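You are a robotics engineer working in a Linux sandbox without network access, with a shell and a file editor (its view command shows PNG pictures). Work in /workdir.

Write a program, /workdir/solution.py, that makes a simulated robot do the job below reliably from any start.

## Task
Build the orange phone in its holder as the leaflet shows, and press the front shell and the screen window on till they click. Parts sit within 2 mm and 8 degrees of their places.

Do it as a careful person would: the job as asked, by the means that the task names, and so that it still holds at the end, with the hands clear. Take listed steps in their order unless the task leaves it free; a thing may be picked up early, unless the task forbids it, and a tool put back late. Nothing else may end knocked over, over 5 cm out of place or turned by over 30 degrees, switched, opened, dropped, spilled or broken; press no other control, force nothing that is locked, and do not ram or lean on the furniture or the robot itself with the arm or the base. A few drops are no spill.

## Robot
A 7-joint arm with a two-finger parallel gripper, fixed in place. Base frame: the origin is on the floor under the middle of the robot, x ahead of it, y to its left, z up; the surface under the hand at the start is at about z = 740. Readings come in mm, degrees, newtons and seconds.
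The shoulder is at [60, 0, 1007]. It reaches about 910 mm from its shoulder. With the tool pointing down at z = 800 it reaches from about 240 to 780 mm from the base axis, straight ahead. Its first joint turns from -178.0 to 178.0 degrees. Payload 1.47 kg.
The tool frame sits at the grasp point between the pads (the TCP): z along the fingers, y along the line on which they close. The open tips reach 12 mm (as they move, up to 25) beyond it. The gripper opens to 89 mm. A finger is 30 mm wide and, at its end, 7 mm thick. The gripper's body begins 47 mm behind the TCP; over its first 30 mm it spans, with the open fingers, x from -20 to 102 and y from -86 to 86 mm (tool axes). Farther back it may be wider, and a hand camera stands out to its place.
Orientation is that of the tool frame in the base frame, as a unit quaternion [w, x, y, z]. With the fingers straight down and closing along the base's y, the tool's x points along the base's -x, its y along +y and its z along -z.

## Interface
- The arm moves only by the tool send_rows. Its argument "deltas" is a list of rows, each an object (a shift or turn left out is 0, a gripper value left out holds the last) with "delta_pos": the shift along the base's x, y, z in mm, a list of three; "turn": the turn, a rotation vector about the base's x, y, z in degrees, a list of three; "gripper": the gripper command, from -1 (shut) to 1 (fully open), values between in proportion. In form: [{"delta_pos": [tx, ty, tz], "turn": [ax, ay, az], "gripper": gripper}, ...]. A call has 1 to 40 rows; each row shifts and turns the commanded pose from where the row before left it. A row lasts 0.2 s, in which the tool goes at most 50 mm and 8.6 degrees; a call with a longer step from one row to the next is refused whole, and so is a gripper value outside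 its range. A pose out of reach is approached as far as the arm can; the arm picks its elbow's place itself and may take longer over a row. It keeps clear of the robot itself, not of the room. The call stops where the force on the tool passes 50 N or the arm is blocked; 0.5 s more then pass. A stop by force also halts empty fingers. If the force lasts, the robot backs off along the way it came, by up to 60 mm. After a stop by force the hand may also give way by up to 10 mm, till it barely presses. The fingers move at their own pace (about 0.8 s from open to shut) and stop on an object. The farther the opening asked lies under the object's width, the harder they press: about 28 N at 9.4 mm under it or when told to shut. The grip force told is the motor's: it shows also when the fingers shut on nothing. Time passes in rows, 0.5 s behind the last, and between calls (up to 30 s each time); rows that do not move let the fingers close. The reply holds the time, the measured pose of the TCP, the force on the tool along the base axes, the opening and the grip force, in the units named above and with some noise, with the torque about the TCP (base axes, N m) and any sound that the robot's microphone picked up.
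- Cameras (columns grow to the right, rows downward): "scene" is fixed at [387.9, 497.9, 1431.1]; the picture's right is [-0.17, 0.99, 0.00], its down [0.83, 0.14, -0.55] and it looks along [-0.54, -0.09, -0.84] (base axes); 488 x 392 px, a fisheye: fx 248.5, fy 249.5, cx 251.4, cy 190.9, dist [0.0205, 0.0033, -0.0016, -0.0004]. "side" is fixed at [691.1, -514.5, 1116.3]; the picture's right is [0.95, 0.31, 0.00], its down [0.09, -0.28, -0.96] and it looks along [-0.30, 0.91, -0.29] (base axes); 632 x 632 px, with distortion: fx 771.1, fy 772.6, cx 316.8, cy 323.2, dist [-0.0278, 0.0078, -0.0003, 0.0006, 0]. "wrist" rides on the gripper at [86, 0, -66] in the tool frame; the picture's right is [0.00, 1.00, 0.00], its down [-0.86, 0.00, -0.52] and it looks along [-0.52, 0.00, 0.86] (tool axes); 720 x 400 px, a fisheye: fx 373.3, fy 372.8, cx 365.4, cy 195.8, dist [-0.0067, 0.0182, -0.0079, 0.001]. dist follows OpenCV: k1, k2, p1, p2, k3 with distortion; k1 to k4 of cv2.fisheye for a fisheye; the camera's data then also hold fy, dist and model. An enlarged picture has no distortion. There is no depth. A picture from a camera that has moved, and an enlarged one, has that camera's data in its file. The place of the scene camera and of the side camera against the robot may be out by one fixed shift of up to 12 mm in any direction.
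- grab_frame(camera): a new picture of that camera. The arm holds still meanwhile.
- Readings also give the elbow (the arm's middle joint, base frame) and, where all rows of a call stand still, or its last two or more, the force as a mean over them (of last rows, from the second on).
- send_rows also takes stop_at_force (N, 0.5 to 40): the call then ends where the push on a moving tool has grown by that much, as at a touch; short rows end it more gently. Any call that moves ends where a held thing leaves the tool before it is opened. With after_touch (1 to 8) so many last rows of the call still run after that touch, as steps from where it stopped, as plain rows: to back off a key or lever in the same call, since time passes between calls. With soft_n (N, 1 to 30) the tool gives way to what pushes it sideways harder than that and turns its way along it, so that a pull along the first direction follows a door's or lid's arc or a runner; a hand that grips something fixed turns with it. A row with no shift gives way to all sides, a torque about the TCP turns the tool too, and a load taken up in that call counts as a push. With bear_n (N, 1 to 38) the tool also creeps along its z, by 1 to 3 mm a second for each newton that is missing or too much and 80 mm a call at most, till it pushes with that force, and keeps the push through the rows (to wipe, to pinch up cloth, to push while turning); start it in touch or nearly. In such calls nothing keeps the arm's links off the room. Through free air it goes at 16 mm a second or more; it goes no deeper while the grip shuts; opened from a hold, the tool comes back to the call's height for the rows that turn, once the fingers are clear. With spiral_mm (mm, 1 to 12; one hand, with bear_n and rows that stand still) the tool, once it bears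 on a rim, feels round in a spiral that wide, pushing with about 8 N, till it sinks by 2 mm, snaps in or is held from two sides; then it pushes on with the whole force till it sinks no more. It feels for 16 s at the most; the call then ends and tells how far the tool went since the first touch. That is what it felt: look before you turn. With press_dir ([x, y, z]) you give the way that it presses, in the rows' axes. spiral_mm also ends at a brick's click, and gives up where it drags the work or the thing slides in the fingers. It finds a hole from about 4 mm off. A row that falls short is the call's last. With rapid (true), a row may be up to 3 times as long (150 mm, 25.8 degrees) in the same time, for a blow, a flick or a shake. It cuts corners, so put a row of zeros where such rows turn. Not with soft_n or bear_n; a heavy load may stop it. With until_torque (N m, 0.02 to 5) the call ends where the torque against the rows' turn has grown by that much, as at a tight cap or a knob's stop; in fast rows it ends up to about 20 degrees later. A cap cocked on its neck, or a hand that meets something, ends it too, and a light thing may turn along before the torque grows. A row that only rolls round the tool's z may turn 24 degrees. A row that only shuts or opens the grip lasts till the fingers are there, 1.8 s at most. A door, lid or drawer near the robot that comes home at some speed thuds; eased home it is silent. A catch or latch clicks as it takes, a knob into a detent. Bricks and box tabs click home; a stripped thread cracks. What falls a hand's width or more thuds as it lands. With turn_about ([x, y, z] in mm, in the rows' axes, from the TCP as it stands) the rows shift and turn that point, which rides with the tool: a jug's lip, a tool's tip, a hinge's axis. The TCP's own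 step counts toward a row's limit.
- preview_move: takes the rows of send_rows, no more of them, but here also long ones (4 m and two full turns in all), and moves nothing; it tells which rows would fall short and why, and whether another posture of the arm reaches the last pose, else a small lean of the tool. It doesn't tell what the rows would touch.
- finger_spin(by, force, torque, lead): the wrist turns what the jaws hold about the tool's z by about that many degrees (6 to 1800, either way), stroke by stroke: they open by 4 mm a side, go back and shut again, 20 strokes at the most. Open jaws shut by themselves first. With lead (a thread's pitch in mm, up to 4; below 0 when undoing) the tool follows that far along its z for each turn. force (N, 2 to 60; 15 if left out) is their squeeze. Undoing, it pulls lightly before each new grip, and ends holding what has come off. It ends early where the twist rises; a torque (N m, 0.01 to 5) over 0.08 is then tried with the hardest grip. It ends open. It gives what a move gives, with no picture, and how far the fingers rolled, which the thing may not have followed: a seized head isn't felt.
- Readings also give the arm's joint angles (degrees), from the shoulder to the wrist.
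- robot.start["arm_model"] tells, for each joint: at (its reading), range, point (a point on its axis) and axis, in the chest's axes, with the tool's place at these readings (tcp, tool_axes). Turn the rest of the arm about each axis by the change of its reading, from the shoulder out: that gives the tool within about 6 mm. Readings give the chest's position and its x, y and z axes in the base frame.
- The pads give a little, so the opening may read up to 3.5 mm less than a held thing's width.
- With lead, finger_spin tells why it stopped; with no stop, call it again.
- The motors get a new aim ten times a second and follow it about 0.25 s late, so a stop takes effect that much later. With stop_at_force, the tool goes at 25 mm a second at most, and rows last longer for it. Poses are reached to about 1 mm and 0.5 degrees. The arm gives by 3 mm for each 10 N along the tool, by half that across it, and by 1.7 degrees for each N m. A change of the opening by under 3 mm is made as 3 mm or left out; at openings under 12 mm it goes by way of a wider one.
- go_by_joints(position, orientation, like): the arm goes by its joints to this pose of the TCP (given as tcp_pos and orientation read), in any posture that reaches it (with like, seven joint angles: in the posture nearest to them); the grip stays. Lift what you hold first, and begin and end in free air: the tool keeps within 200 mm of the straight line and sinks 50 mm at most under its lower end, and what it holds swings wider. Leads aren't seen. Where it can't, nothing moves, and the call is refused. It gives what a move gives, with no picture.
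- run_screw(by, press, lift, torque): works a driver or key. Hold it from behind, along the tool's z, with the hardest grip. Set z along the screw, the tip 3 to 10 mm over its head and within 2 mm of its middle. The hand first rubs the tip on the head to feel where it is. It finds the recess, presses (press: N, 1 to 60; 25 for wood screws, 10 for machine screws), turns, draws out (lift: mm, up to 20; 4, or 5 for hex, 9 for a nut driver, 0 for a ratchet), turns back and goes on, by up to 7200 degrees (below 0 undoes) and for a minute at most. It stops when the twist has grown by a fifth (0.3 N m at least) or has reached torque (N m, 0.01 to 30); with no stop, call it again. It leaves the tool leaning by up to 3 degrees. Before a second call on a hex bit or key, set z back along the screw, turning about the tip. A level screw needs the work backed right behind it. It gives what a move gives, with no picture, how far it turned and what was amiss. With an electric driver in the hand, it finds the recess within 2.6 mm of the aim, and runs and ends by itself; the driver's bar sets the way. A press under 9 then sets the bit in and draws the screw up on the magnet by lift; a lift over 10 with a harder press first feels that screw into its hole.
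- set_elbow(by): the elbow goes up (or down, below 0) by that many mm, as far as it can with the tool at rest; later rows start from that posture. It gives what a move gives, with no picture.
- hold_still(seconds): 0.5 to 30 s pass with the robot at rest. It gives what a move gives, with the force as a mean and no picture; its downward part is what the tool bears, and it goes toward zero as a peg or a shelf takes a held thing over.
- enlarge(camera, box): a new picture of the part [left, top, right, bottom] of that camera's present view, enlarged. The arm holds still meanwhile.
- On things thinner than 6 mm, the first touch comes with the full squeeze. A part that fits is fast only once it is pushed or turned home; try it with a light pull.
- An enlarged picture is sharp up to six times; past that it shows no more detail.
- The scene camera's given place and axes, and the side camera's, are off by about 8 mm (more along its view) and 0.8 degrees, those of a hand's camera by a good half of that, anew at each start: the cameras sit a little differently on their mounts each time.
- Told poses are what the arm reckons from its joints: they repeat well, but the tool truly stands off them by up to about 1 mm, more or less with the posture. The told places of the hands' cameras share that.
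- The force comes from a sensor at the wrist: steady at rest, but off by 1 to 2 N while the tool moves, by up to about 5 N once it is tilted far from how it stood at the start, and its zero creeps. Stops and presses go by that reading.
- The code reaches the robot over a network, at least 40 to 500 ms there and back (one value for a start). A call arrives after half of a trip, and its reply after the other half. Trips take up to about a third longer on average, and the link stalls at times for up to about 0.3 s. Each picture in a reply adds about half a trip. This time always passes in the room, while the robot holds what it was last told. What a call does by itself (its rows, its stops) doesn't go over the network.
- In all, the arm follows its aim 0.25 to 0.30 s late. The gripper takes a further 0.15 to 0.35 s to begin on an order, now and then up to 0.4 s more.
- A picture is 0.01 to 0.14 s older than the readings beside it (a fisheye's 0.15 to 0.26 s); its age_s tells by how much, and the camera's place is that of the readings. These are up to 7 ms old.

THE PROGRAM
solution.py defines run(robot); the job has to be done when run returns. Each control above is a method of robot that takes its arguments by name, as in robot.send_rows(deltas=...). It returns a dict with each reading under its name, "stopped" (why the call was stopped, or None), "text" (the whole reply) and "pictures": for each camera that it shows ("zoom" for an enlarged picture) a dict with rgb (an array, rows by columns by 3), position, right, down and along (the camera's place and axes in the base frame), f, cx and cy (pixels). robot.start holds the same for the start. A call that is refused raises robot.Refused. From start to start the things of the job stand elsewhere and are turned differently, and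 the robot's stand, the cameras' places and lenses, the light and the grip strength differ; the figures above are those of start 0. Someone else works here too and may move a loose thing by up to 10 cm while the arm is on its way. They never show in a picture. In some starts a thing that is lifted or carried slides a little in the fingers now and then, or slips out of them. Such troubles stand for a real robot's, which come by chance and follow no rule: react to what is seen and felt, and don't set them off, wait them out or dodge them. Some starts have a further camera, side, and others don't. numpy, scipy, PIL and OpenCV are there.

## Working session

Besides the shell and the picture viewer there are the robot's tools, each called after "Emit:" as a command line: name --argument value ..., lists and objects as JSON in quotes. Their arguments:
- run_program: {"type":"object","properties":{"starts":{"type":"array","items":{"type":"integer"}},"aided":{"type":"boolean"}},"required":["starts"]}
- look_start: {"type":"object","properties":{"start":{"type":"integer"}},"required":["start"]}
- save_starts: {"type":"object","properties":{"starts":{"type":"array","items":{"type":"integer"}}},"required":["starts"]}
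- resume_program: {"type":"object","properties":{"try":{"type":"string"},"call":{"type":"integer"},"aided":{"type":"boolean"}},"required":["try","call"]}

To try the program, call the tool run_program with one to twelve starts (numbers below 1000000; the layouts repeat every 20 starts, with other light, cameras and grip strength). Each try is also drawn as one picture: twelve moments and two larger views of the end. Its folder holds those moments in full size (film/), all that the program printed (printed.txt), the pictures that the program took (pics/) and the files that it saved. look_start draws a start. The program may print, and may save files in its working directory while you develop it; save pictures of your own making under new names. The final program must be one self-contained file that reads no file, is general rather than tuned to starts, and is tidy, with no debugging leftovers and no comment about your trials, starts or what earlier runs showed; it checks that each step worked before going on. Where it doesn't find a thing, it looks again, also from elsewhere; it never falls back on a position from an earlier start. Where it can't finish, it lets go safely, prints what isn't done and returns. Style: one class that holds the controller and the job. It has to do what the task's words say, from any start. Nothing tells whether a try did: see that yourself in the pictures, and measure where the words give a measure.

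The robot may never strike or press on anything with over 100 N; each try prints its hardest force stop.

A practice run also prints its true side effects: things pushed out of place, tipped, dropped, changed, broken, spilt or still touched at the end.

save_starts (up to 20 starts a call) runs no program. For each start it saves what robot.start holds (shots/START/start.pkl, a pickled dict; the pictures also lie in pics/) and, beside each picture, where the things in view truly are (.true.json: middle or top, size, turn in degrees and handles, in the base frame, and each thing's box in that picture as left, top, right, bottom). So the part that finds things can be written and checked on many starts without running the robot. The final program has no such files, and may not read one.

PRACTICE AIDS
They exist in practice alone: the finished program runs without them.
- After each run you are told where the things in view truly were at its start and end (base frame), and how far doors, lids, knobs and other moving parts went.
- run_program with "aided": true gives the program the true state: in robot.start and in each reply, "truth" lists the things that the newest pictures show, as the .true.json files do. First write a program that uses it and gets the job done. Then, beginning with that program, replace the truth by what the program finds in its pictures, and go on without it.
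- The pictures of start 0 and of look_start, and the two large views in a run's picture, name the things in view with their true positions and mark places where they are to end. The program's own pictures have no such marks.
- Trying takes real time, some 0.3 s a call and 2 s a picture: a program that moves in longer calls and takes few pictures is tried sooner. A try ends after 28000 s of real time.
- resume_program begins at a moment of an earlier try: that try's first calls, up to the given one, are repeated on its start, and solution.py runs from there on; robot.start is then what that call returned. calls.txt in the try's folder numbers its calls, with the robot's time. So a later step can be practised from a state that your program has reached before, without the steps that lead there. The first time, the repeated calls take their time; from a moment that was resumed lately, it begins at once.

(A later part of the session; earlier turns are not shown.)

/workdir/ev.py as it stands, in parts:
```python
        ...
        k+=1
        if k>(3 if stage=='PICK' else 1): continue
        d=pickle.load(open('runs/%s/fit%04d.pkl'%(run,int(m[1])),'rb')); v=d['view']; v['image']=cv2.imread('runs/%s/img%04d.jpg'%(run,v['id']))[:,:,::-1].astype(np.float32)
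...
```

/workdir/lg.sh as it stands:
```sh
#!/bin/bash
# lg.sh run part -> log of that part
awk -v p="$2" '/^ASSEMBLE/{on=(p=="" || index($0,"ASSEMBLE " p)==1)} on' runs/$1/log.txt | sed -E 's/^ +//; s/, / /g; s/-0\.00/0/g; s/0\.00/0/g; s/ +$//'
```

View /workdir/v/a.png

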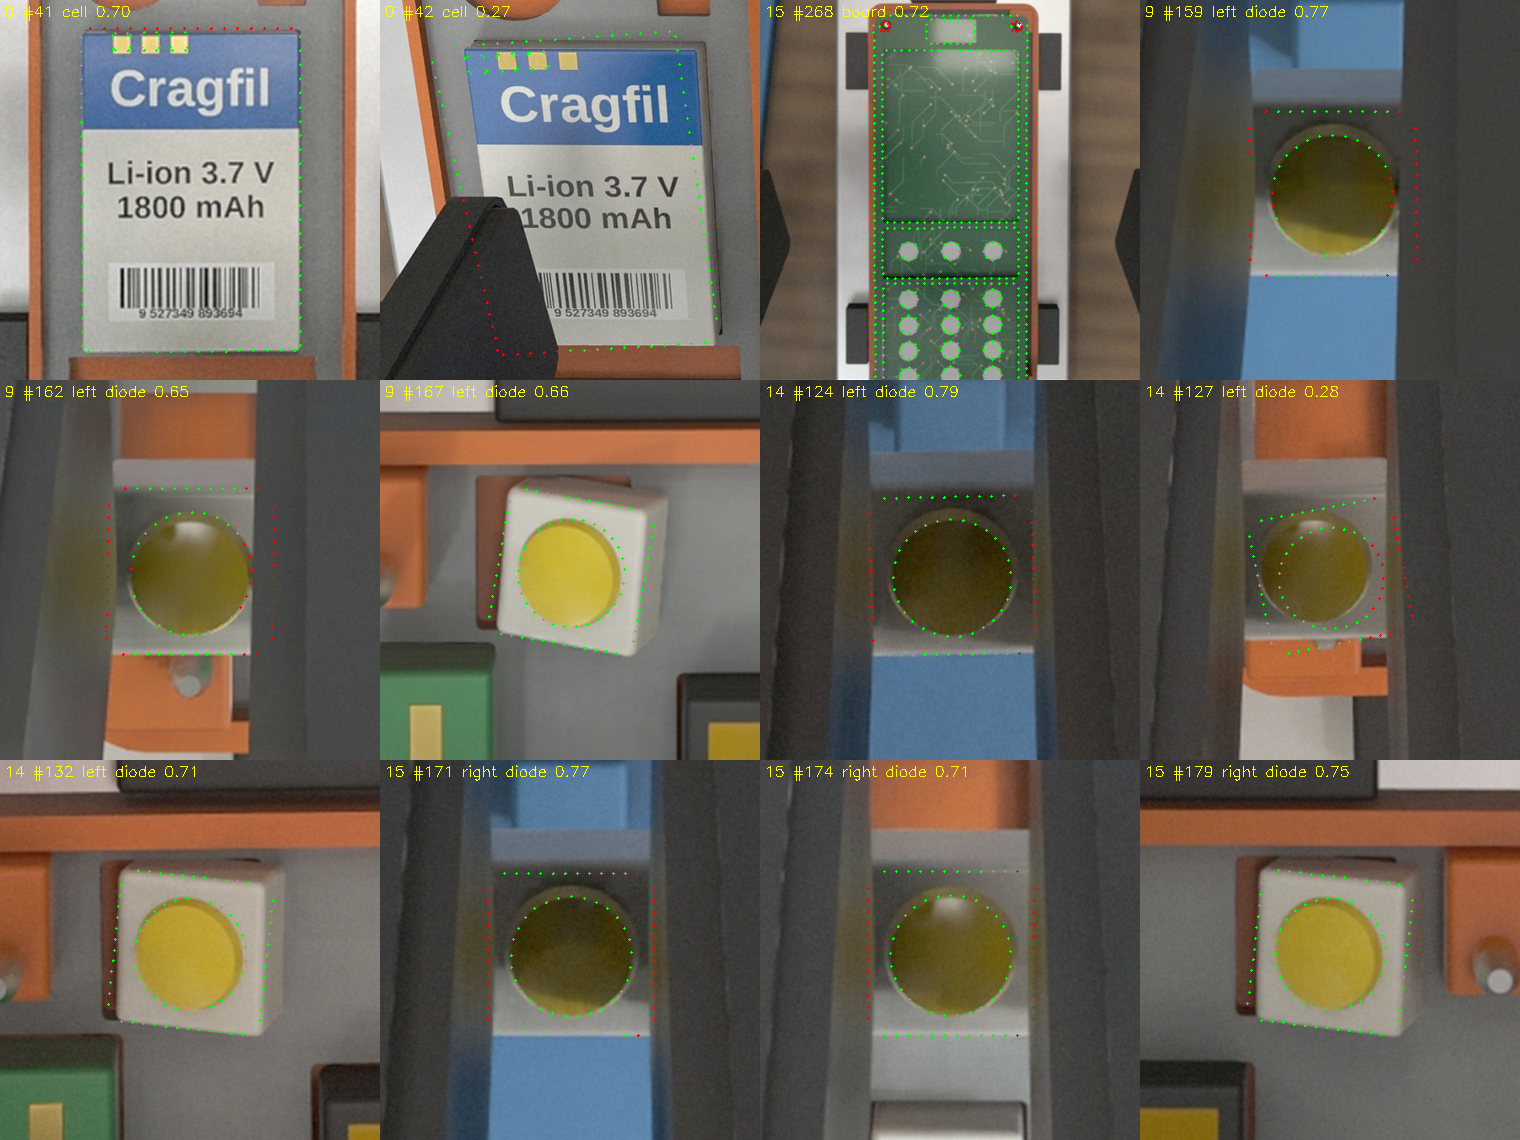

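```bash
cd /workdir; ./lg.sh 016_start0 cell | cut -c1-150 | sed -n '34,50p'; ./lg.sh 016_start15 board | cut -c1-150 | sed -n '14,48p'; ./lg.sh 016_start9 ringer | cut -c1-150 | sed -n '14,48p'
```

```text
fit#35 cell f=0.84 d=[0 0.03 0.05] [0 0 0] at [-0.74 -13.76 18.47] [-0.23 0.16 0.22]
fit#36 cell f=0.92 d=[0 0.17 0.31] [0.30 0.24 -0.04] at [-0.75 -13.61 18.74] [0.07 0.39 0.18]
fit#37 holder f=1.00 d=[0.31 0.13 0.35] [0 0 -0.03] at [0.31 0.13 0.35] [0 0 -0.03]
fit#38 housing f=0.84 d=[0.01 0.05 0] [0 0 -0.02] at [-0.17 0.25 -0.01] [0 0 0.20]
81 send t=163.7 p=[455.4 257.8 789.1] F=[-0.2 -0.1 -0.4] o=38.1
82 send t=165.5 p=[455.7 257.4 785.6] F=[0.1 0.2 -0.6] o=38.1
83 send t=167.5 p=[455.5 257.6 783.5] F=[-0.1 0.0 -0.2] o=38.1
touch False part-seat [-0.33 0.18 0.64] [-0.17 0.07 0.09]
insert True
RELEASE cell
84 send t=169.0 p=[455.4 257.7 783.0] F=[0.0 0.0 -0.2] o=42.0
85 send t=170.4 p=[455.2 256.9 801.0] F=[-0.3 0.4 0.2] o=42.0
CHECK cell
state 85
86 send t=173.1 p=[453.1 255.2 800.5] F=[0.3 0.3 0.0] o=88.4
fit#39 holder f=1.00 d=[-0.17 -0.08 -1.32] [0 0 0.03] at [-0.17 -0.08 -1.32] [0 0 0.03]
fit#40 housing f=0.92 d=[0.23 -0.02 -0.01] [0 0 0.06] at [0.06 0.23 -0.02] [0 0 0.26]
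PICK board
448 send t=925.5 p=[771.1 23.4 790.7] F=[-1.1 0.3 0.8] o=60.0
449 send t=926.8 p=[771.1 23.5 784.2] F=[-1.0 -0.2 0.8] o=60.0
450 send t=933.0 p=[771.0 23.3 768.9] F=[-1.1 0.5 1.8] o=60.0  T27
touch True tip -3.86 proud -13.72
fit#257 board f=0.69 d=[0.07 0.93 0] [0 0 -0.03] at [238.15 48.43 3.14] [0.01 0 -0.55]
451 send t=935.7 p=[772.1 24.4 775.8] F=[-1.1 0.1 0.8] o=60.0
452 send t=937.8 p=[772.1 24.3 776.3] F=[-1.0 0.2 0.7] o=60.0
453 send t=939.5 p=[772.1 24.3 776.5] F=[-1.1 0.7 1.1] o=49.9
454 send t=941.5 p=[771.7 24.2 791.0] F=[-1.4 0.2 0.5] o=49.9
pick True low -1.15 lean 10 dz -1.21
INSERT board
fit#258 board f=0.72 d=[0.20 -0.14 0] [0 0 -0.03] at [237.86 47.46 17.43] [-0.11 -0.01 -0.53]
fit#259 board f=0.82 d=[-0.03 -0.65 -0.65] [0 0 0.01] at [237.82 46.81 16.78] [-0.11 -0.01 -0.52]
fit#260 board f=0.83 d=[0 0.01 0.04] [0.06 -0.12 0] at [237.82 46.82 16.82] [-0.05 -0.13 -0.52]
456 send t=946.1 p=[570.4 158.3 791.8] F=[-1.2 0.4 0.6] o=49.9 [79 54 -72 116 73 58 -75]
fit#261 board f=0.78 d=[0.05 0 0] [0 0 -0.01] at [0.80 -0.42 17.65] [0 0.16 -0.10]
fit#262 board f=0.79 d=[0 -0.05 -0.06] [0 0 0] at [0.79 -0.46 17.59] [0 0.16 -0.10]
fit#263 board f=0.77 d=[0.01 -0.01 0.03] [0.08 -0.01 -0.01] at [0.80 -0.43 17.68] [0.08 0.15 -0.11]
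fit#264 holder f=1.00 d=[0.12 0.14 0.44] [0 0 0.01] at [0.12 0.14 0.44] [0 0 0.01]
fit#265 housing f=0.99 d=[0 -0.25 0] [0 0 0.02] at [0.35 -0.58 -0.04] [0 0 0.02]
459 send t=948.6 p=[570.5 158.3 791.8] F=[-1.3 0.5 0.6] o=49.9
460 send t=950.7 p=[569.6 159.2 788.7] F=[-1.1 0.2 0.7] o=49.9
461 send t=954.5 p=[569.5 159.1 783.5] F=[-0.9 0.3 1.5] o=49.9  T15
touch True part-seat [-0.72 0.20 0.68] [-0.10 0.14 -0.07]
insert True
RELEASE board
462 send t=956.0 p=[569.5 159.1 783.5] F=[-1.2 0.2 0.9] o=53.6
463 send t=957.7 p=[569.7 159.0 801.2] F=[-1.4 0.2 0.6] o=53.6
CHECK board
state 463
464 send t=960.6 p=[571.8 160.3 802.1] F=[-1.4 -0.3 0.7] o=88.3
fit#266 holder f=1.00 d=[-0.05 0.04 -0.31] [0 0 -0.01] at [-0.05 0.04 -0.31] [0 0 -0.01]
fit#267 housing f=0.95 d=[-0.24 0.10 0] [0 0 0.15] at [0.11 -0.48 -0.04] [0 0 0.17]
fit#268 board f=0.72 d=[-0.82 -0.32 0] [0 0 0.09] at [-0.71 -0.81 8.36] [0 0 0.25]
PICK ringer
121 send t=227.3 p=[696.3 212.3 799.4] F=[0.0 0.2 0.1] o=29.5
122 send t=228.3 p=[697.0 212.5 792.7] F=[-0.1 0.4 0.2] o=29.5
123 send t=235.4 p=[697.3 212.4 774.9] F=[-0.3 0.3 0.8] o=29.5  T32
touch True tip -4.14 proud -12.13
fit#67 ringer f=0.80 d=[-0.06 0.11 0] [0 0 0] at [150.76 77.62 2.86] [0 0 0]
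124 send t=237.8 p=[697.2 212.6 783.8] F=[-0.1 0.4 0.1] o=29.5
125 send t=239.7 p=[697.2 212.6 783.9] F=[0.0 0.2 0.0] o=29.5
126 send t=241.5 p=[696.5 212.0 783.8] F=[-0.1 0.2 0.2] o=29.5
127 send t=242.8 p=[696.5 212.1 784.0] F=[0.0 0.4 0.4] o=19.4
128 send t=244.8 p=[696.2 212.7 798.8] F=[-0.2 0.5 0.1] o=19.4
pick True low 1.83 lean 25 dz 0.31
INSERT ringer
fit#68 ringer f=0.88 d=[-0.43 -0.02 0] [0 0 0] at [150.32 77.64 17.44] [0.11 -0.12 -0.12]
fit#69 ringer f=0.88 d=[0 0 0] [0 0 0] at [150.32 77.64 17.43] [0.11 -0.12 -0.12]
fit#70 ringer f=0.89 d=[0.04 0.05 0.11] [0.86 0.27 0] at [150.35 77.69 17.55] [0.96 0.15 -0.12]
130 send t=247.9 p=[548.1 292.5 798.6] F=[0.1 0.4 0.2] o=19.4 [100 59 -70 119 79 36 -20]
fit#71 ringer f=0.72 d=[0.01 -0.05 0] [0 0 0] at [-10.68 28.34 17.45] [0.09 -0.12 -0.12]
fit#72 ringer f=0.71 d=[-0.09 -0.31 -0.76] [0 0 0] at [-10.77 28.03 16.69] [0.09 -0.12 -0.12]
fit#73 ringer f=0.71 d=[-0.10 -0.36 -0.88] [-0.20 -0.16 0] at [-10.79 27.98 16.57] [-0.11 -0.27 -0.12]
fit#74 holder f=1.00 d=[0.17 -0.19 -0.08] [0 0 0.04] at [0.17 -0.19 -0.08] [0 0 0.04]
fit#75 housing f=0.90 d=[-0.01 -0.13 0] [0 0 0.03] at [0.25 -0.02 -0.02] [0 0 -0.11]
133 send t=249.9 p=[547.7 292.6 788.6] F=[-0.1 0.2 0.1] o=19.4
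134 send t=251.7 p=[547.7 292.5 786.6] F=[-0.1 0.2 0.2] o=19.4
135 send t=253.8 p=[547.6 292.7 784.4] F=[-0.5 0.7 1.9] o=19.4
touch False part-seat [0.13 0.48 1.36] [0.04 0.05 -0.09]
136 send t=255.0 p=[547.3 292.2 786.3] F=[-0.1 0.3 0.1] o=19.4
fit#76 ringer f=0.41 d=[0.31 0.55 0] [0 0 0] at [-10.68 28.20 5.25] [0.07 -0.12 -0.18]
fit#77 ringer f=0.57 d=[0.59 0.86 2.79] [0 0 0] at [-10.09 29.06 8.04] [0.07 -0.12 -0.18]
fit#78 ringer f=0.73 d=[-0.17 0.22 0] [3.63 3.40 0] at [-10.26 29.28 8.04] [3.71 3.28 -0.18]
fit#79 holder f=1.00 d=[0.21 0.07 -0.02] [0 0 0] at [0.21 0.07 -0.02] [0 0 0]
fit#80 housing f=0.86 d=[0.01 0.06 0] [0 0 -0.01] at [0.26 0.04 -0.02] [0 0 -0.13]
139 send t=257.2 p=[545.4 293.9 784.7] F=[-0.2 0.2 2.4] o=19.4
140 send t=258.9 p=[545.2 293.8 784.6] F=[-0.5 0.1 1.0] o=19.4  T5
touch True part-seat [-0.33 -0.72 4.41] [0.08 0.41 0.30]
```

```bash
cd /workdir; sed -i "s/if k>(3 if stage=='PICK' else 1): continue/if k>1 or stage[:3] in('INS','REL') and stage[:6]=='INSPEC': continue/" ev.py; R="016_start0 016_start1 016_start7 016_start9 016_start14 016_start15"; for p in housing cell motor ringer "earphone connector" camera "left diode" mouthpiece "charging connector" aerial board; do echo "## $p"; FZ=1 NF=5 python ev.py "$p" $R | sed -E "s/ dz .*//" | paste - - | cut -c1-230; done
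```

```text
## housing
PICK1 f [0.73 0.87 0.86 0.94 0.89 0.77]	     0: n-0.46/12 f-0.09/14 | 1: n-0.64/0 f-0.08/8 | 2: n+0.01/14 f-0.08/15 | 3: n+0.01/15 f-0.09/19 | 4: n-0.13/14 f-0.14/20
INSERT1 f [0.64 0.67 0.9  0.94 0.71 0.73]	     0: n-0.43/12 f-0.11/15 | 1: n-0.52/4 f-0.05/6 | 2: n+0.06/12 f-0.08/15 | 3: n+0.03/17 f-0.10/21 | 4: n-0.07/16 f-0.17/17
CHECK1 f [0.99 0.92 0.97 0.97 0.98 0.97]	     0: f-0.14/10 | 1: f-0.10/10 | 2: n+0.02/15 f-0.10/16 | 3: n+0.02/16 f-0.01/18 | 4: n-0.09/16 f-0.10/18
INSERT*1 f [0.83 0.93 0.95 0.95 0.89 0.86 0.76 0.83 0.89 0.95 0.91 0.82]	     0: n-0.24/10 f-0.15/10 | 1: n-0.03/11 f-0.08/10 | 2: n+0.12/12 f-0.07/14 | 3: n+0.04/13 f-0.05/15 | 4: n-0.00/13 f-0.14/17
CHECK*1 f [0.91 0.92 0.9  0.98 0.87 0.88 0.93 0.87 0.8  0.96 0.94 0.99]	     0: n-0.77/0 f-0.12/9 | 1: n-0.09/10 f-0.07/9 | 2: n+0.35/5 f+0.35/5 | 3: n+0.04/14 f+0.00/15 | 4: n-0.04/15 f-0.09/16
## cell
PICK1 f [0.71 0.59 0.56 0.47 0.48 0.48]	     0: n+0.02/11 f-0.15/26 | 6: n-0.01/13 f+0.02/14 | 7: n-0.04/14 f+0.04/14 | 8: n-0.06/13 f+0.07/15
INSERT1 f [0.67 0.65 0.53 0.6  0.56 0.55]	     0: n+0.02/14 f-0.21/24 | 6: n-0.00/13 f+0.01/12 | 7: n-0.02/13 f+0.04/12 | 8: n-0.08/13 f+0.07/13
CHECK1 f [0.7 0.7 0.7 0.7 0.7 0.7]	     0: f-0.11/20 | 6: n-0.16/8 f+0.11/12 | 7: n-0.17/9 f+0.20/13 | 8: n-0.20/9 f+0.19/13
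## motor
PICK1 f [0.9  0.87 0.9  0.89 0.87]	     0: n+0.01/3 f+0.03/3 | 1: n-0.02/26 f-0.03/26
INSERT1 f [0.99 0.97 0.99 0.98 0.97]	     0: n-0.07/7 f-0.00/5 | 1: n+0.07/26 f-0.02/33
CHECK1 f [0.85 0.99 0.95 0.79 0.99]	     0: f+0.03/11 | 1: n-0.02/34 f-0.03/29
## ringer
PICK1 f [0.75 0.76 0.79 0.83 0.8 ]	     0: n+0.01/3 f-0.01/13 | 1: n-0.11/24 f-0.26/19
INSERT1 f [0.85 0.88 0.88 0.9  0.89]	     0: n+0.02/18 f+0.01/22 | 1: n-0.08/32 f-0.08/23
CHECK1 f [0.76 0.7  0.78 0.57 0.76]	     0: f+0.04/12 | 1: n-0.05/18 f-0.13/18
## earphone connector
PICK1 f [0.89 0.91 0.91 0.92 0.89]	     0: n-0.06/2 f-0.01/6 | 1: n-0.04/24 f-0.03/24
INSERT1 f [0.82 0.94 0.97 0.94 0.95]	     0: n-0.07/3 f-0.01/5 | 1: n-0.02/20 f-0.00/20
CHECK1 f [0.93 0.85 0.89 0.87 0.86]	     0: f-0.01/3 | 1: n-0.05/32 f-0.06/29
## camera
PICK1 f [0.99 0.94 0.99 0.99 0.99]	     0: n-0.09/5 f-0.02/19 | 1: n+0.01/27 f+0.02/28
INSERT1 f [1. 1. 1. 1. 1.]	     0: n-0.07/24 f-0.03/27 | 1: n+0.03/14 f+0.01/14
CHECK1 f [1.   0.94 1.   0.86 0.94]	     0: f-0.00/14 | 1: n+0.01/25 f+0.02/27
## left diode
PICK1 f [1. 1. 1. 1. 1. 1. 1.]	     0: n-0.03/16 f+0.01/30 | 1: n+0.01/26 f-0.05/21
INSERT1 f [0.52 0.45 0.47 0.48 0.49 0.48 0.44 0.5  0.65]	     0: n+0.24/0 f+0.00/23 | 1: n-0.01/3 f-0.03/17
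CHECK1 f [0.8  0.74 1.   0.69 0.77 0.71 1.   0.71 1.  ]	     0: n-0.01/14 f-0.00/20 | 1: n+0.00/25 f-0.01/19
## mouthpiece
PICK1 f [0.99]	     0: n-0.03/6 f+0.01/14 | 1: n+0.03/22 f-0.04/22
INSERT1 f [0.9]	     0: n-0.11/9 f+0.01/13 | 1: n+0.04/12 f-0.01/13
CHECK1 f [0.99]	     0: f+0.02/8 | 1: n+0.01/20 f-0.02/19
## charging connector
PICK1 f [0.73]	     0: n-0.22/5 f-0.04/18 | 1: n-0.02/21 f-0.04/19 | 2: n-0.34/24 f-0.06/19
INSERT1 f [0.53]	     0: n-0.16/0 f+0.05/9 | 1: n+0.02/16 f-0.07/18 | 2: n-0.32/11 f-0.01/12
CHECK1 f [0.7]	     0: f-0.00/13 | 1: n+0.07/23 f-0.16/23 | 2: n-0.13/25 f-0.03/24
## aerial
PICK1 f [0.97]	     0: n-0.09/5 f-0.01/17 | 1: n-0.00/11 f-0.01/10 | 2: n+0.00/12 f-0.01/10
INSERT1 f [0.97]	     0: n-0.10/6 f+0.00/15 | 1: n+0.03/6 f-0.01/7 | 2: n-0.01/7 f-0.01/8
CHECK1 f [1.]	     0: f+0.00/11 | 1: n-0.01/10 f-0.03/11 | 2: n-0.02/10 f-0.02/10
## board
PICK1 f [0.68]	     0: n-0.48/0 f-0.16/4 | 1: n-0.61/0 f+0.30/3 | 2: n+0.06/0 f-0.01/6 | 3: n-0.10/1 f-0.13/7 | 4: n-0.09/1 f-0.02/16
INSERT1 f [0.71]	     0: n-0.45/1 f-0.18/7 | 1: n-0.56/0 f+0.22/5 | 2: n-0.06/0 f+0.00/5 | 3: n-0.02/0 f-0.06/12 | 4: n-0.11/1 f-0.04/17
CHECK1 f [0.71]	     0: f-0.06/3 | 1: n-0.15/19 f+0.07/19 | 2: f-0.02/5 | 3: n-0.03/1 f-0.04/4 | 4: n+0.02/0 f-0.00/9
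```

```bash
cd /workdir && ls && ls src runs && cat src/a_head.py
```

```text
Ms.pkl
__pycache__
cal1.py
colours.py
ev.py
fl.py
geo.py
geo2.py
geo3.py
he17.npy
he5.npy
lg.sh
lib_explore.py
meas.py
mos.py
mos2.py
obl.py
obl2.py
pics
runs
sheet.py
shots
sm.py
solution.py
src
start0
tab.py
tab2.py
v
vf.py
vis.py
runs:
002_start5
003_start5
004_start5
005_start5
006_start5
007_start17
008_start17
009_start17
010_start3
010_start4
011_start3
011_start4
012_start10
012_start14
012_start2
012_start4
012_start6
012_start8
013_start6
014_start17
014_start3
014_start6
015_start17
016_start0
016_start1
016_start14
016_start15
016_start7
016_start9

src:
a_head.py
b_core.py
c_job.py
holders.pkl
mk.sh
t_holder.py
t_ik.py
t_look.py
t_spot.py
z_collect.py
z_dev.py
z_obl.py
z_touch.py
"""Builds the orange phone in its holder, part by part as the leaflet shows.

Lengths are in mm and angles in degrees. Poses are 4 x 4 matrices. Every part has its origin in the
middle of its underside, with y toward the earpiece end of the phone and z up.
"""
import cv2
import numpy as np
from scipy.ndimage import gaussian_filter1d
from scipy.optimize import least_squares
from scipy.spatial.transform import Rotation

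TABLE = 740.0
MAT_TOP, HOLDER_TOP, POST_TOP = TABLE + 6, TABLE + 10, TABLE + 13

MAT, WOOD, ORANGE, GREEN = (70, 110, 150), (110, 80, 55), (200, 105, 55), (60, 110, 70)
BLACK, KEY, GREY, SILVER, GOLD = (50, 50, 50), (85, 85, 85), (140, 140, 135), (205, 200, 190), (215, 175, 80)

# Cues: how the colour changes from just outside an outline to just inside it.
LIGHTER, DARKER = (.33, .33, .33), (-.33, -.33, -.33)
WARMER, COOLER, REDDER = (.5, 0, -.5), (-.5, 0, .5), (1, 0, 0)
MORE_BLUE, LESS_BLUE, MORE_GREEN, ANY = (0, 0, 1), (0, 0, -1), (0, 1, 0), (0, 0, 0)
GREENER, LESS_GREEN = (-.6, .5, -.6), (.3, -1, 0)


def face(x, y, width, length, height, colour, cue, foot=None, corner=.6):
    """A patch of a part as seen from above; a length of 0 makes it a disc.

    Its outline shows at `height`, and at `foot` on the side that faces the camera. Without a cue
    the outline is not measured.
    """
    return dict(x=x, y=y, width=width, length=length, height=height, colour=colour, cue=cue,
                foot=height if foot is None else foot, corner=corner)


HOUSING_POCKETS = {
    'cell': (0, -14, 38, 56), 'motor': (16, 27, 8, 16), 'ringer': (-12, 28, 20, 0),
    'earphone connector': (-19, 47.5, 8, 13), 'camera': (2, 47, 10, 10),
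    'left diode': (-11, 60, 9, 9), 'right diode': (11, 60, 9, 9),
    'mouthpiece': (11, -60.3, 8, 0), 'charging connector': (-7, -60.3, 13, 8), 'aerial': (0, -49, 44, 8)}
BOARD_POCKETS = {'earpiece': (0, 58.5, 15, 7), 'screen': (0, 24, 44, 56),
                 'number pad': (0, -43.5, 44, 37), 'call keys': (0, -14.5, 44, 16)}
HOLDER_STOPS = ([(x, y, 7.92, 19.9) for x in (-33.3, 33.3) for y in (-48, 48)]
                + [(0, y, 29.9, 7.92) for y in (-72.3, 72.3)])
DIODE = [face(0, 0, 9, 9, 4.1, SILVER, REDDER, corner=.9), face(0, 0, 6.5, 0, 4.6, GOLD, LESS_BLUE, 4.2)]

FACES = {
    'holder': [face(0, 0, 82, 160, 0, SILVER, None)]
    + [face(*stop, 3.3, BLACK, DARKER, 0, 1) for stop in HOLDER_STOPS],
    'housing': [face(0, 0, 58, 136, 6, ORANGE, WARMER, 0, 6), face(0, 0, 54.4, 132.4, 4, GREY, COOLER, 6, 10)]
    + [face(x, y, w + .7, l and l + .7, 4, ORANGE, LESS_BLUE, corner=.8) for x, y, w, l in HOUSING_POCKETS.values()]
    + [face(x, y, 8, 9, 8.4, ORANGE, None) for x in (-22.5, 22.5) for y in (-62, 62)],
    'cell': [face(0, 0, 38, 56, 6, SILVER, REDDER, 0, .9), face(0, 19.7, 38, 16.6, 6, (55, 90, 165), None),
             face(0, 18.5, 27, 5.5, 6, (150, 165, 200), None), face(0, -17, 24, 8, 6, GREY, None)]
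    + [face(0, y, 27, 3.6, 6, GREY, None) for y in (3.7, -2.4)]
    + [face(x, 26.3, 3, 3, 6, GOLD, WARMER, corner=.4) for x in (-12, -7, -2)],
    'motor': [face(0, 0, 8, 16, 5.5, (50, 95, 165), (-1, 0, .3), 0, .9), face(0, 0, 5, 7, 5.9, SILVER, REDDER, corner=.4)],
    'ringer': [face(0, 0, 20, 0, 3.6, BLACK, LESS_BLUE, 0), face(0, 0, 15.4, 0, 5.8, SILVER, LIGHTER)],
    'earphone connector': [face(0, 0, 8, 13, 5.5, (75, 145, 85), (0, .5, -.5), 0, .9),
                           face(0, 0, 2, 9, 5.9, GOLD, REDDER, corner=.4)],
    'camera': [face(0, 0, 10, 10, 5.5, BLACK, LESS_BLUE, 0, .9), face(0, 0, 7, 7, 5.9, GOLD, REDDER, corner=.4)],
    'left diode': DIODE,
    'right diode': DIODE,
    'mouthpiece': [face(0, 0, 8, 0, 5.7, (175, 60, 55), WARMER, 0), face(0, 0, 4.5, 0, 5.9, GOLD, MORE_GREEN)],
    'charging connector': [face(0, 0, 13, 8, 5.5, SILVER, REDDER, 0, .9)]
    + [face(x, 0, 1.5, 3.2, 5.9, BLACK, DARKER, corner=.3) for x in (-3.15, 3.15)],
    'aerial': [face(0, 0, 44, 8, 5.5, (205, 160, 60), WARMER, 0, .9)]
    + [face(0, y, 36.2, 1.3, 5.9, ORANGE, (.3, -1, 0), corner=.3) for y in (-2, 2)],
    'board': [face(0, 0, 50, 127, 3, GREEN, GREENER, 0, 3)]
    + [face(x, y, w + .7, l + .7, 3, GREEN, ANY, corner=1.5) for x, y, w, l in BOARD_POCKETS.values()]
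    + [face(x, y, 6.05, 0, 1.5, SILVER, LIGHTER) for x in (-14, 0, 14) for y in (-56.5, -47.85, -39.2, -30.55, -14.5)]
    + [face(x, 60, 3.25, 0, 3, BLACK, ANY) for x in (-21.5, 21.5)],
    'earpiece': [face(0, 0, 15, 7, 3.6, GREY, WARMER, 0, .9), face(0, 0, 11, 3.6, 3.8, BLACK, DARKER, corner=.4)],
    'screen': [face(0, 0, 44, 56, 4, SILVER, REDDER), face(0, 0, 41.6, 52.6, 4, BLACK, DARKER)],
    'number pad': [face(0, 0, 44, 37, 2.4, GREY, None), face(0, 0, 41.6, 34.6, 7, KEY, LESS_GREEN, 2.4, 2.5)]
    + [face(x, y, 2.5, 4, 7, SILVER, None) for x in (-14, 0, 14) for y in (-13, -4.3, 4.3, 13)]
    + [face(x, 0, .7, 34.6, 7, BLACK, DARKER, corner=.35) for x in (-7.05, 7.05)]
    + [face(0, y, 41.6, .7, 7, BLACK, DARKER, corner=.35) for y in (-8.8, 0, 8.8)],
    'call keys': [face(0, 0, 44, 16, 2.4, GREY, None), face(0, 0, 41.6, 13.4, 7, KEY, LESS_GREEN, 2.4, 2.5),
                  face(0, 0, 7.5, 3.4, 7, SILVER, None), face(-14, 0, 9, 2.6, 7, (85, 140, 95), None),
                  face(14, 0, 9, 2.6, 7, (160, 90, 85), None)]
    + [face(x, 0, .7, 11, 7, BLACK, DARKER, corner=.35) for x in (-7.05, 7.05)],
    'shell': [face(0, 0, 58, 136, 9.9, BLACK, LESS_BLUE, 0, 7), face(0, 24, 53, 59.4, 11.05, ORANGE, WARMER, 9.9, 3),
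              face(0, 24, 48, 56.8, 9.9, BLACK, COOLER, 11.05, 1.5)]
    + [face(0, y, w, l, 8.1, MAT, MORE_BLUE, 9.9, 1.5)
       for y, w, l in ((-43.5, 42.8, 35.85), (-14.5, 42.8, 14.9), (24, 39.85, 49.85))]
    + [face(0, y, 12, .7, 9.9, SILVER, LIGHTER, corner=.3) for y in (58, 59.6, 61.2)],
    'window': [face(0, 0, 46.8, 55.9, 1, (115, 128, 145), REDDER, 0)],
}

SIZES = {name: (faces[0]['width'], faces[0]['length'] or faces[0]['width'],
                6 if faces is DIODE else round(max(f['height'] for f in faces))) for name, faces in FACES.items()}

# Solid blocks (x, y, width, length, bottom, top) of the things that aren't simply a box.
BLOCKS = {
    'holder': [(0, 0, 82, 160, -10, 0)] + [(*stop, 0, 3.3) for stop in HOLDER_STOPS],
    'housing': [(0, 0, 58, 136, 0, 4)]
    + [block for s in (-1, 1) for block in (
        (28.1 * s, 0, 1.8, 136, 0, 6), (0, 67.1 * s, 58, 1.8, 0, 6), (22.5 * s, 62, 8, 9, 0, 8.4),
        (22.5 * s, -62, 8, 9, 0, 8.4), (21.5 * s, 60, 2.4, 2.4, 0, 13), (26 * s, -60, 1.6, 6, 0, 12))],
    'shell': [(0, 0, 58, 136, 0, 9.9)]
    + [block for s in (-1, 1) for block in ((25.25 * s, 24, 2.5, 59.4, 0, 11.05), (0, 24 + 29.05 * s, 53, 1.3, 0, 11.05))],
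}

# The leaflet's steps: what each part goes on, where it sits there, and the height of the edge it has to pass.
STEPS = {
    'housing': ('holder', (0, 0, 0), 3.3),
    **{name: ('housing', (*HOUSING_POCKETS[name][:2], 2), 4) for name in HOUSING_POCKETS},
    'board': ('housing', (0, 0, 8.4), 13),
    **{name: ('board', (*BOARD_POCKETS[name][:2], 1.5), 3) for name in BOARD_POCKETS},
    'shell': ('housing', (0, 0, 6), 13),
    'window': ('shell', (0, 24, 9.9), 11.05),
}

# How to hold a part: the hand's yaws against it and its leans in order of choice, the height of the fingertips on
# the part, and the top and width of what they pinch. A leaning hand holds by the fingers' lower corners, which
# keeps the fingers off the neighbours.
ACROSS, ALONG, STEEP, SHALLOW = (0, 180), (-90, 90), (25, 30, 35, 20), (10, 15, 20, 25, 30)
GRIPS = {
    'housing': (ACROSS, SHALLOW, 1.5, 6, 58),
    'cell': (ACROSS, (15, 20, 25, 30, 35), 3.4, 6, 38),
    'motor': (ACROSS, STEEP, 3.4, 5.7, 8),
    'ringer': ((-38,), STEEP, 1.4, 3.6, 20),
    'earphone connector': (ACROSS, (30, 35, 25), 3.3, 5.7, 8),
    'camera': (ACROSS, STEEP, 2.4, 5.7, 10),
    'left diode': (ALONG, STEEP, 2.6, 4.2, 9),
    'right diode': (ALONG, STEEP, 2.6, 4.2, 9),
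    'mouthpiece': (ALONG, STEEP, 3.3, 5.7, 8),
    'charging connector': (ALONG, STEEP, 3.3, 5.7, 8),
    'aerial': (ACROSS, STEEP, 3.3, 5.7, 44),
    'board': (ACROSS, SHALLOW, -1.5, 3, 50),
    'earpiece': (ACROSS, STEEP, 1.4, 3.7, 15),
    'screen': (ACROSS, SHALLOW, 1.5, 4, 44),
    'number pad': (ACROSS, (15, 20, 10), 3.6, 7, 41.6),
    'call keys': (ACROSS, (20, 15, 25), 3.6, 7, 41.6),
    'shell': (ACROSS, SHALLOW, 3, 9.9, 58),
    'window': (ACROSS, (0,), -.7, 1, 46.8),
}

# Where a fingertip feels whether a part is down, if not in the middle of its top.
FEEL_AT = {'housing': (0, 0, 2), 'board': (0, 4, 1.5), 'number pad': (0, 4.4, 7), 'shell': (0, 8, 11.05)}
CLICKING = ('shell', 'window')

# Places in the holder's frame from above which the mats on its two sides are in view.
LOOKOUTS = [(-165, -110), (-165, 20), (165, 20), (165, -110)]


def pose(shift=(0, 0, 0), turn=(0, 0, 0)):
    matrix = np.eye(4)
    matrix[:3, :3] = Rotation.from_rotvec(turn, degrees=True).as_matrix()
    matrix[:3, 3] = shift
    return matrix


def shifted(matrix, shift):
    return pose(shift) @ matrix


def apply(matrix, points):
    return np.asarray(points, float) @ matrix[:3, :3].T + matrix[:3, 3]


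def inverse(matrix):
    return np.linalg.inv(matrix)


def turn_of(matrix):
    return Rotation.from_matrix(matrix[:3, :3]).as_rotvec(degrees=True)


def yaw_of(matrix):
    return np.degrees(np.arctan2(matrix[1, 0], matrix[0, 0]))


def level(matrix):
    return pose(matrix[:3, 3], (0, 0, yaw_of(matrix)))


def attitude(yaw, lean):
    """Fingers down and leaning toward the camera's side, which at a yaw of 0 is +y."""
    down = np.eye(4)
    down[:3, :3] = [[0, 1, 0], [1, 0, 0], [0, 0, -1]]
    return pose(turn=(0, 0, yaw)) @ pose(turn=(lean, 0, 0)) @ down


def finger_reach(opening):
    """How far the fingertips stand beyond the TCP; they swing on links of 55 mm."""
    return np.sqrt(55 ** 2 - ((opening - 18) / 2) ** 2) - 29.95


def is_small(name):
    return min(SIZES[name][:2]) < 30


def is_round(name):
    return not FACES[name][0]['length']


def blocks_of(name):
    width, length, height = SIZES[name]
    return BLOCKS.get(name, [(0, 0, width, length, 0, height)])


def finger_blocks(opening):
    tip = finger_reach(opening)
    return [block for s in (-1, 1) for block in ((0, s * (opening / 2 + 3.5), 30, 7, tip - 22, tip),
                                                 (0, s * (opening / 2 + 14), 34, 28, -47, tip - 22))]


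def outline_of(name):
    """Samples along a part's outlines. Columns: x, y, normal (2), far height, near height, cue (3), inner."""
    spacing = np.clip(max(SIZES[name]) / 20, .7, 2.5)
    rows = []
    for f in FACES[name]:
        if f['cue'] is None:
            continue
        if f['length']:
            samples = []
            for nx, ny in ((0, 1), (1, 0), (0, -1), (-1, 0)):
                half = (f['width'] if ny else f['length']) / 2 - f['corner']
                for t in np.linspace(-half, half, int(2 * half / spacing) + 2):
                    samples.append((nx * f['width'] / 2 + t * ny, ny * f['length'] / 2 + t * nx, nx, ny))
        else:
            angles = np.linspace(0, 2 * np.pi, max(8, int(np.pi * f['width'] / spacing)), endpoint=False)
            samples = [(np.cos(a) * f['width'] / 2, np.sin(a) * f['width'] / 2, np.cos(a), np.sin(a)) for a in angles]
        inner = bool(rows)
        rows += [(x + f['x'], y + f['y'], nx, ny, f['height'], f['foot'], *f['cue'], inner) for x, y, nx, ny in samples]
    return np.array(rows)


def template_of(name, grain):
    """The part from above on its ground, at `grain` mm a pixel."""
    fine = 4 / grain
    columns, rows = (2 * int((side / 2 + 3) / grain) + 1 for side in SIZES[name][:2])
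    image = np.full((4 * rows, 4 * columns, 3), WOOD if name == 'holder' else MAT, np.float32)
    y, x = np.mgrid[:4 * rows, :4 * columns]
    x, y = (x + .5 - 2 * columns) / fine, (y + .5 - 2 * rows) / fine
    for f in FACES[name]:
        dx, dy = abs(x - f['x']), abs(y - f['y'])
        inside = (dx < f['width'] / 2) & (dy < f['length'] / 2) if f['length'] else np.hypot(dx, dy) < f['width'] / 2
        image[inside] = f['colour']
    return cv2.GaussianBlur(cv2.resize(image, (columns, rows), interpolation=cv2.INTER_AREA), (0, 0), .8)


def project(view, points):
    local = apply(inverse(view['camera']), points)
    flat = local[..., :2] / np.maximum(local[..., 2:], 1e-3)
    if view['fisheye'] is not None:
        radius = np.maximum(np.linalg.norm(flat, axis=-1, keepdims=True), 1e-9)
        angle = np.arctan(radius)
        flat = flat / radius * angle * np.polyval([*view['fisheye'][::-1], 1], angle ** 2)
    return view['centre'] + view['focal'] * flat


def sample(image, pixels):
    pixels = pixels.astype(np.float32)
    return cv2.remap(image, pixels[..., 0], pixels[..., 1], cv2.INTER_LINEAR, borderMode=cv2.BORDER_REPLICATE)


def in_picture(view, pixels, margin):
    return ((pixels > margin) & (pixels < np.array(view['image'].shape[1::-1]) - 1 - margin)).all(-1)


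def hidden(points, eye, solids, grow=1.):
    """Which points lie behind one of the solids, each a pose with its blocks, as seen from the eye."""
    covered = np.zeros(len(points), bool)
    for where, blocks in solids:
        start, end = apply(inverse(where), points), apply(inverse(where), eye)
        ray = end - start + 1e-9
        for x, y, width, length, bottom, top in blocks:
            low = (np.array([x - width / 2 - grow, y - length / 2 - grow, bottom]) - start) / ray
            high = (np.array([x + width / 2 + grow, y + length / 2 + grow, top - .3]) - start) / ray
            covered |= np.maximum(np.minimum(low, high).max(1), 0) < np.minimum(np.maximum(low, high).min(1), 1)
    return covered


def contrast(change, cues):
    return np.where(cues.any(-1), (change * cues).sum(-1), np.linalg.norm(change, axis=-1) / 1.7)


def find_edges(view, where, points, normals, cues, reach):
    """Looks across each outline sample for its edge: the pixel found, the normal and the edge's strength."""
    pixels = project(view, apply(where, points))
    along = project(view, apply(where, points + .1 * np.cross((0, 0, 1), normals))) - pixels
    along /= np.linalg.norm(along, axis=1, keepdims=True)
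    across = along[:, ::-1] * (-1, 1)
    outward = project(view, apply(where, points + .1 * normals)) - pixels
    across *= np.sign((across * outward).sum(1, keepdims=True))
    steps = np.arange(-round(reach) - 4, round(reach) + 4.1, .5)
    line = pixels[:, None] + across[:, None] * steps[:, None]
    profile = np.mean([sample(view['image'], line + along[:, None] * k) for k in (-3, -1.5, 0, 1.5, 3)], axis=0)
    edge = contrast(-2 * gaussian_filter1d(profile, 2, axis=1, order=1), cues[:, None])
    peaks = (edge >= np.roll(edge, 1, 1)) & (edge >= np.roll(edge, -1, 1))
    best = np.argmax((edge * peaks * np.exp(-.5 * (steps / reach) ** 2))[:, 8:-8], 1) + 8
    index = np.arange(len(best))
    before, strength, after = edge[index, best - 1], edge[index, best], edge[index, best + 1]
    offset = steps[best] + np.clip(.25 * (before - after) / np.minimum(before - 2 * strength + after, -1e-6), -.5, .5)
    return pixels + across * offset[:, None], across, strength * peaks[index, best]


def fit(view, name, guess, slack, solids=(), span=0., yaws=(0,)):
    """Fits a part's outlines to a picture. Returns its pose and the share of the outline that was found.

    `slack` is how far each of the three shifts and three turns may be off from the guess. `span` and
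    `yaws` widen the first search; `solids` may hide the part.
    """
    outline, eye = outline_of(name), view['camera'][:3, 3]
    near = ((apply(inverse(guess), eye)[:2] - outline[:, :2]) * outline[:, 2:4]).sum(1) > 0
    points = np.c_[outline[:, :2], np.where(near, outline[:, 5], outline[:, 4])]
    placed = apply(guess, points)
    seen = in_picture(view, project(view, placed), 8) & ~hidden(placed, eye, solids)
    if seen.sum() < 12:
        return guess, 0.
    points, normals, cues = points[seen], np.c_[outline[seen, 2:4], np.zeros(seen.sum())], outline[seen, 6:9]
    pixel = np.linalg.norm(placed[seen] - eye, axis=1).mean() / view['focal'][0]
    grain = max(.3, 1.5 * pixel, span / 20)
    change = np.zeros(6)
    if span:
        soft = cv2.GaussianBlur(view['image'], (0, 0), max(.7, .5 * grain / pixel))
        ticks = np.arange(-round(span / grain), round(span / grain) + 1) * grain
        shifts = np.array([(x, y, 0) for x in ticks for y in ticks])
        few, best = slice(None, None, 1 + len(points) // 160), -np.inf
        for yaw in yaws:
            inner, outer = (sample(soft, project(view, apply(guess, apply(
                pose(turn=(0, 0, yaw)), points[few] + side * normals[few]) + shifts[:, None])))
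                for side in (-grain, grain))
            score = np.tanh(contrast(inner - outer, cues[few]) / 30).mean(1)
            if score.max() > best:
                best, change = score.max(), np.r_[shifts[score.argmax()], 0, 0, yaw]

    def moved(by):
        return guess @ pose(by[:3], by[3:])

    stiffness = np.diag(1 / np.square(slack))
    for reach in np.maximum(np.array([2.5, 1.5, .8, .8]) * grain / pixel, 2):
        edges, across, strength = find_edges(view, moved(change), points, normals, cues, reach)

        def misses(by):
            return ((project(view, apply(moved(by), points)) - edges) * across).sum(1)

        slope = np.array([misses(change + 1e-3 * axis) - misses(change) for axis in np.eye(6)]).T * 1e3
        for _ in range(5):
            miss = misses(change)
            weight = np.tanh(np.maximum(strength, 0) / 4) ** 2 / (1 + (miss / max(.5, reach / 5)) ** 2)
            weighted = slope.T * weight
            change -= np.linalg.solve(weighted @ slope + stiffness, weighted @ miss + stiffness @ change)
    found = (abs(misses(change)) < max(1., .15 / pixel)) * np.tanh(np.maximum(strength, 0) / 3)
    shares = [found[outline[seen, 9] == inner].mean() for inner in set(outline[seen, 9])]
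    return moved(change), min(found.mean(), 2 * min(shares) if name != 'holder' else 1)


def freedom(name, across, up, yaw, tilt=0):
    """The slack of a fit. A round part has no yaw to measure."""
    return np.maximum([across, across, up, tilt, tilt, yaw * (not is_round(name))], .01)


def fit_loosely(view, name, guess, solids, span, yaws):
    """Fits a part at the guessed height and tilt, or at others if that fits clearly better."""
    where, found = fit(view, name, guess, freedom(name, 5, 0, 5), solids, span, yaws)
    raised, found_raised = fit(view, name, where, freedom(name, 5, 5, 5), solids, 1.5)
    if found_raised > found + .1:
        where, found = raised, found_raised
    tilted, found_tilted = fit(view, name, where, freedom(name, 5, 5, 5, 8), solids, 2)
    return (tilted, found_tilted) if found_tilted > found + .15 else (where, found)


def crossing(eyes, points):
    """The point nearest to all the lines of sight from these eyes through these points."""
    rays = np.subtract(points, eyes)
    rays /= np.linalg.norm(rays, axis=1, keepdims=True)
    across = np.eye(3) - rays[:, :, None] * rays[:, None]
    return np.linalg.solve(across.sum(0), np.einsum('nij,nj->i', across, eyes))


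def tints(image):
    """Two hues and a faint brightness, all zero on the mat, so that shadows and gloss count little."""
    def raw(colours):
        red, green, blue = np.moveaxis(np.float32(colours), -1, 0)
        total = red + green + blue
        return np.stack([(red - blue) / (total + 30), (green - (red + blue) / 2) / (total + 30), .1 * np.log(total + 30)], -1)

    return raw(image) - raw(MAT)


def spot(view, name, yaws, height):
    """Places in a picture that look like the part lying at that height, as (likeness, pose), best first."""
    grain = .7 if max(SIZES[name]) < 25 else 1.4
    template = template_of(name, grain)
    eye, top = view['camera'][:3, 3], height + SIZES[name][2] * (name not in BLOCKS)
    look = view['camera'][:3, 2]
    middle = eye + look * (top - eye[2]) / look[2]
    ticks = np.arange(-view['field'], view['field'], grain)
    grid = np.stack([*np.meshgrid(ticks, ticks), np.zeros((len(ticks),) * 2)], -1)
    corner = np.array(template.shape[1::-1]) // 2
    found = []
    for yaw in yaws:
        plane = pose(middle, (0, 0, yaw))
        pixels = project(view, apply(plane, grid))
        plan = sample(view['image'], pixels) * view['balance']
        plan[~in_picture(view, pixels, 0)] = MAT
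        pattern = cv2.matchTemplate(plan[..., 0], template[..., 0], cv2.TM_CCOEFF_NORMED)
        unlike = cv2.matchTemplate(tints(plan), tints(template), cv2.TM_SQDIFF) / np.square(tints(template)).sum()
        likeness = .45 * pattern + .55 * (1 - unlike)
        for _ in range(3):
            _, best, _, at = cv2.minMaxLoc(likeness)
            found.append((best, plane @ pose((*ticks[at + corner], height - top))))
            cv2.circle(likeness, at, int(corner.min()), -1, -1)
    return sorted(found, key=lambda item: -item[0])
```

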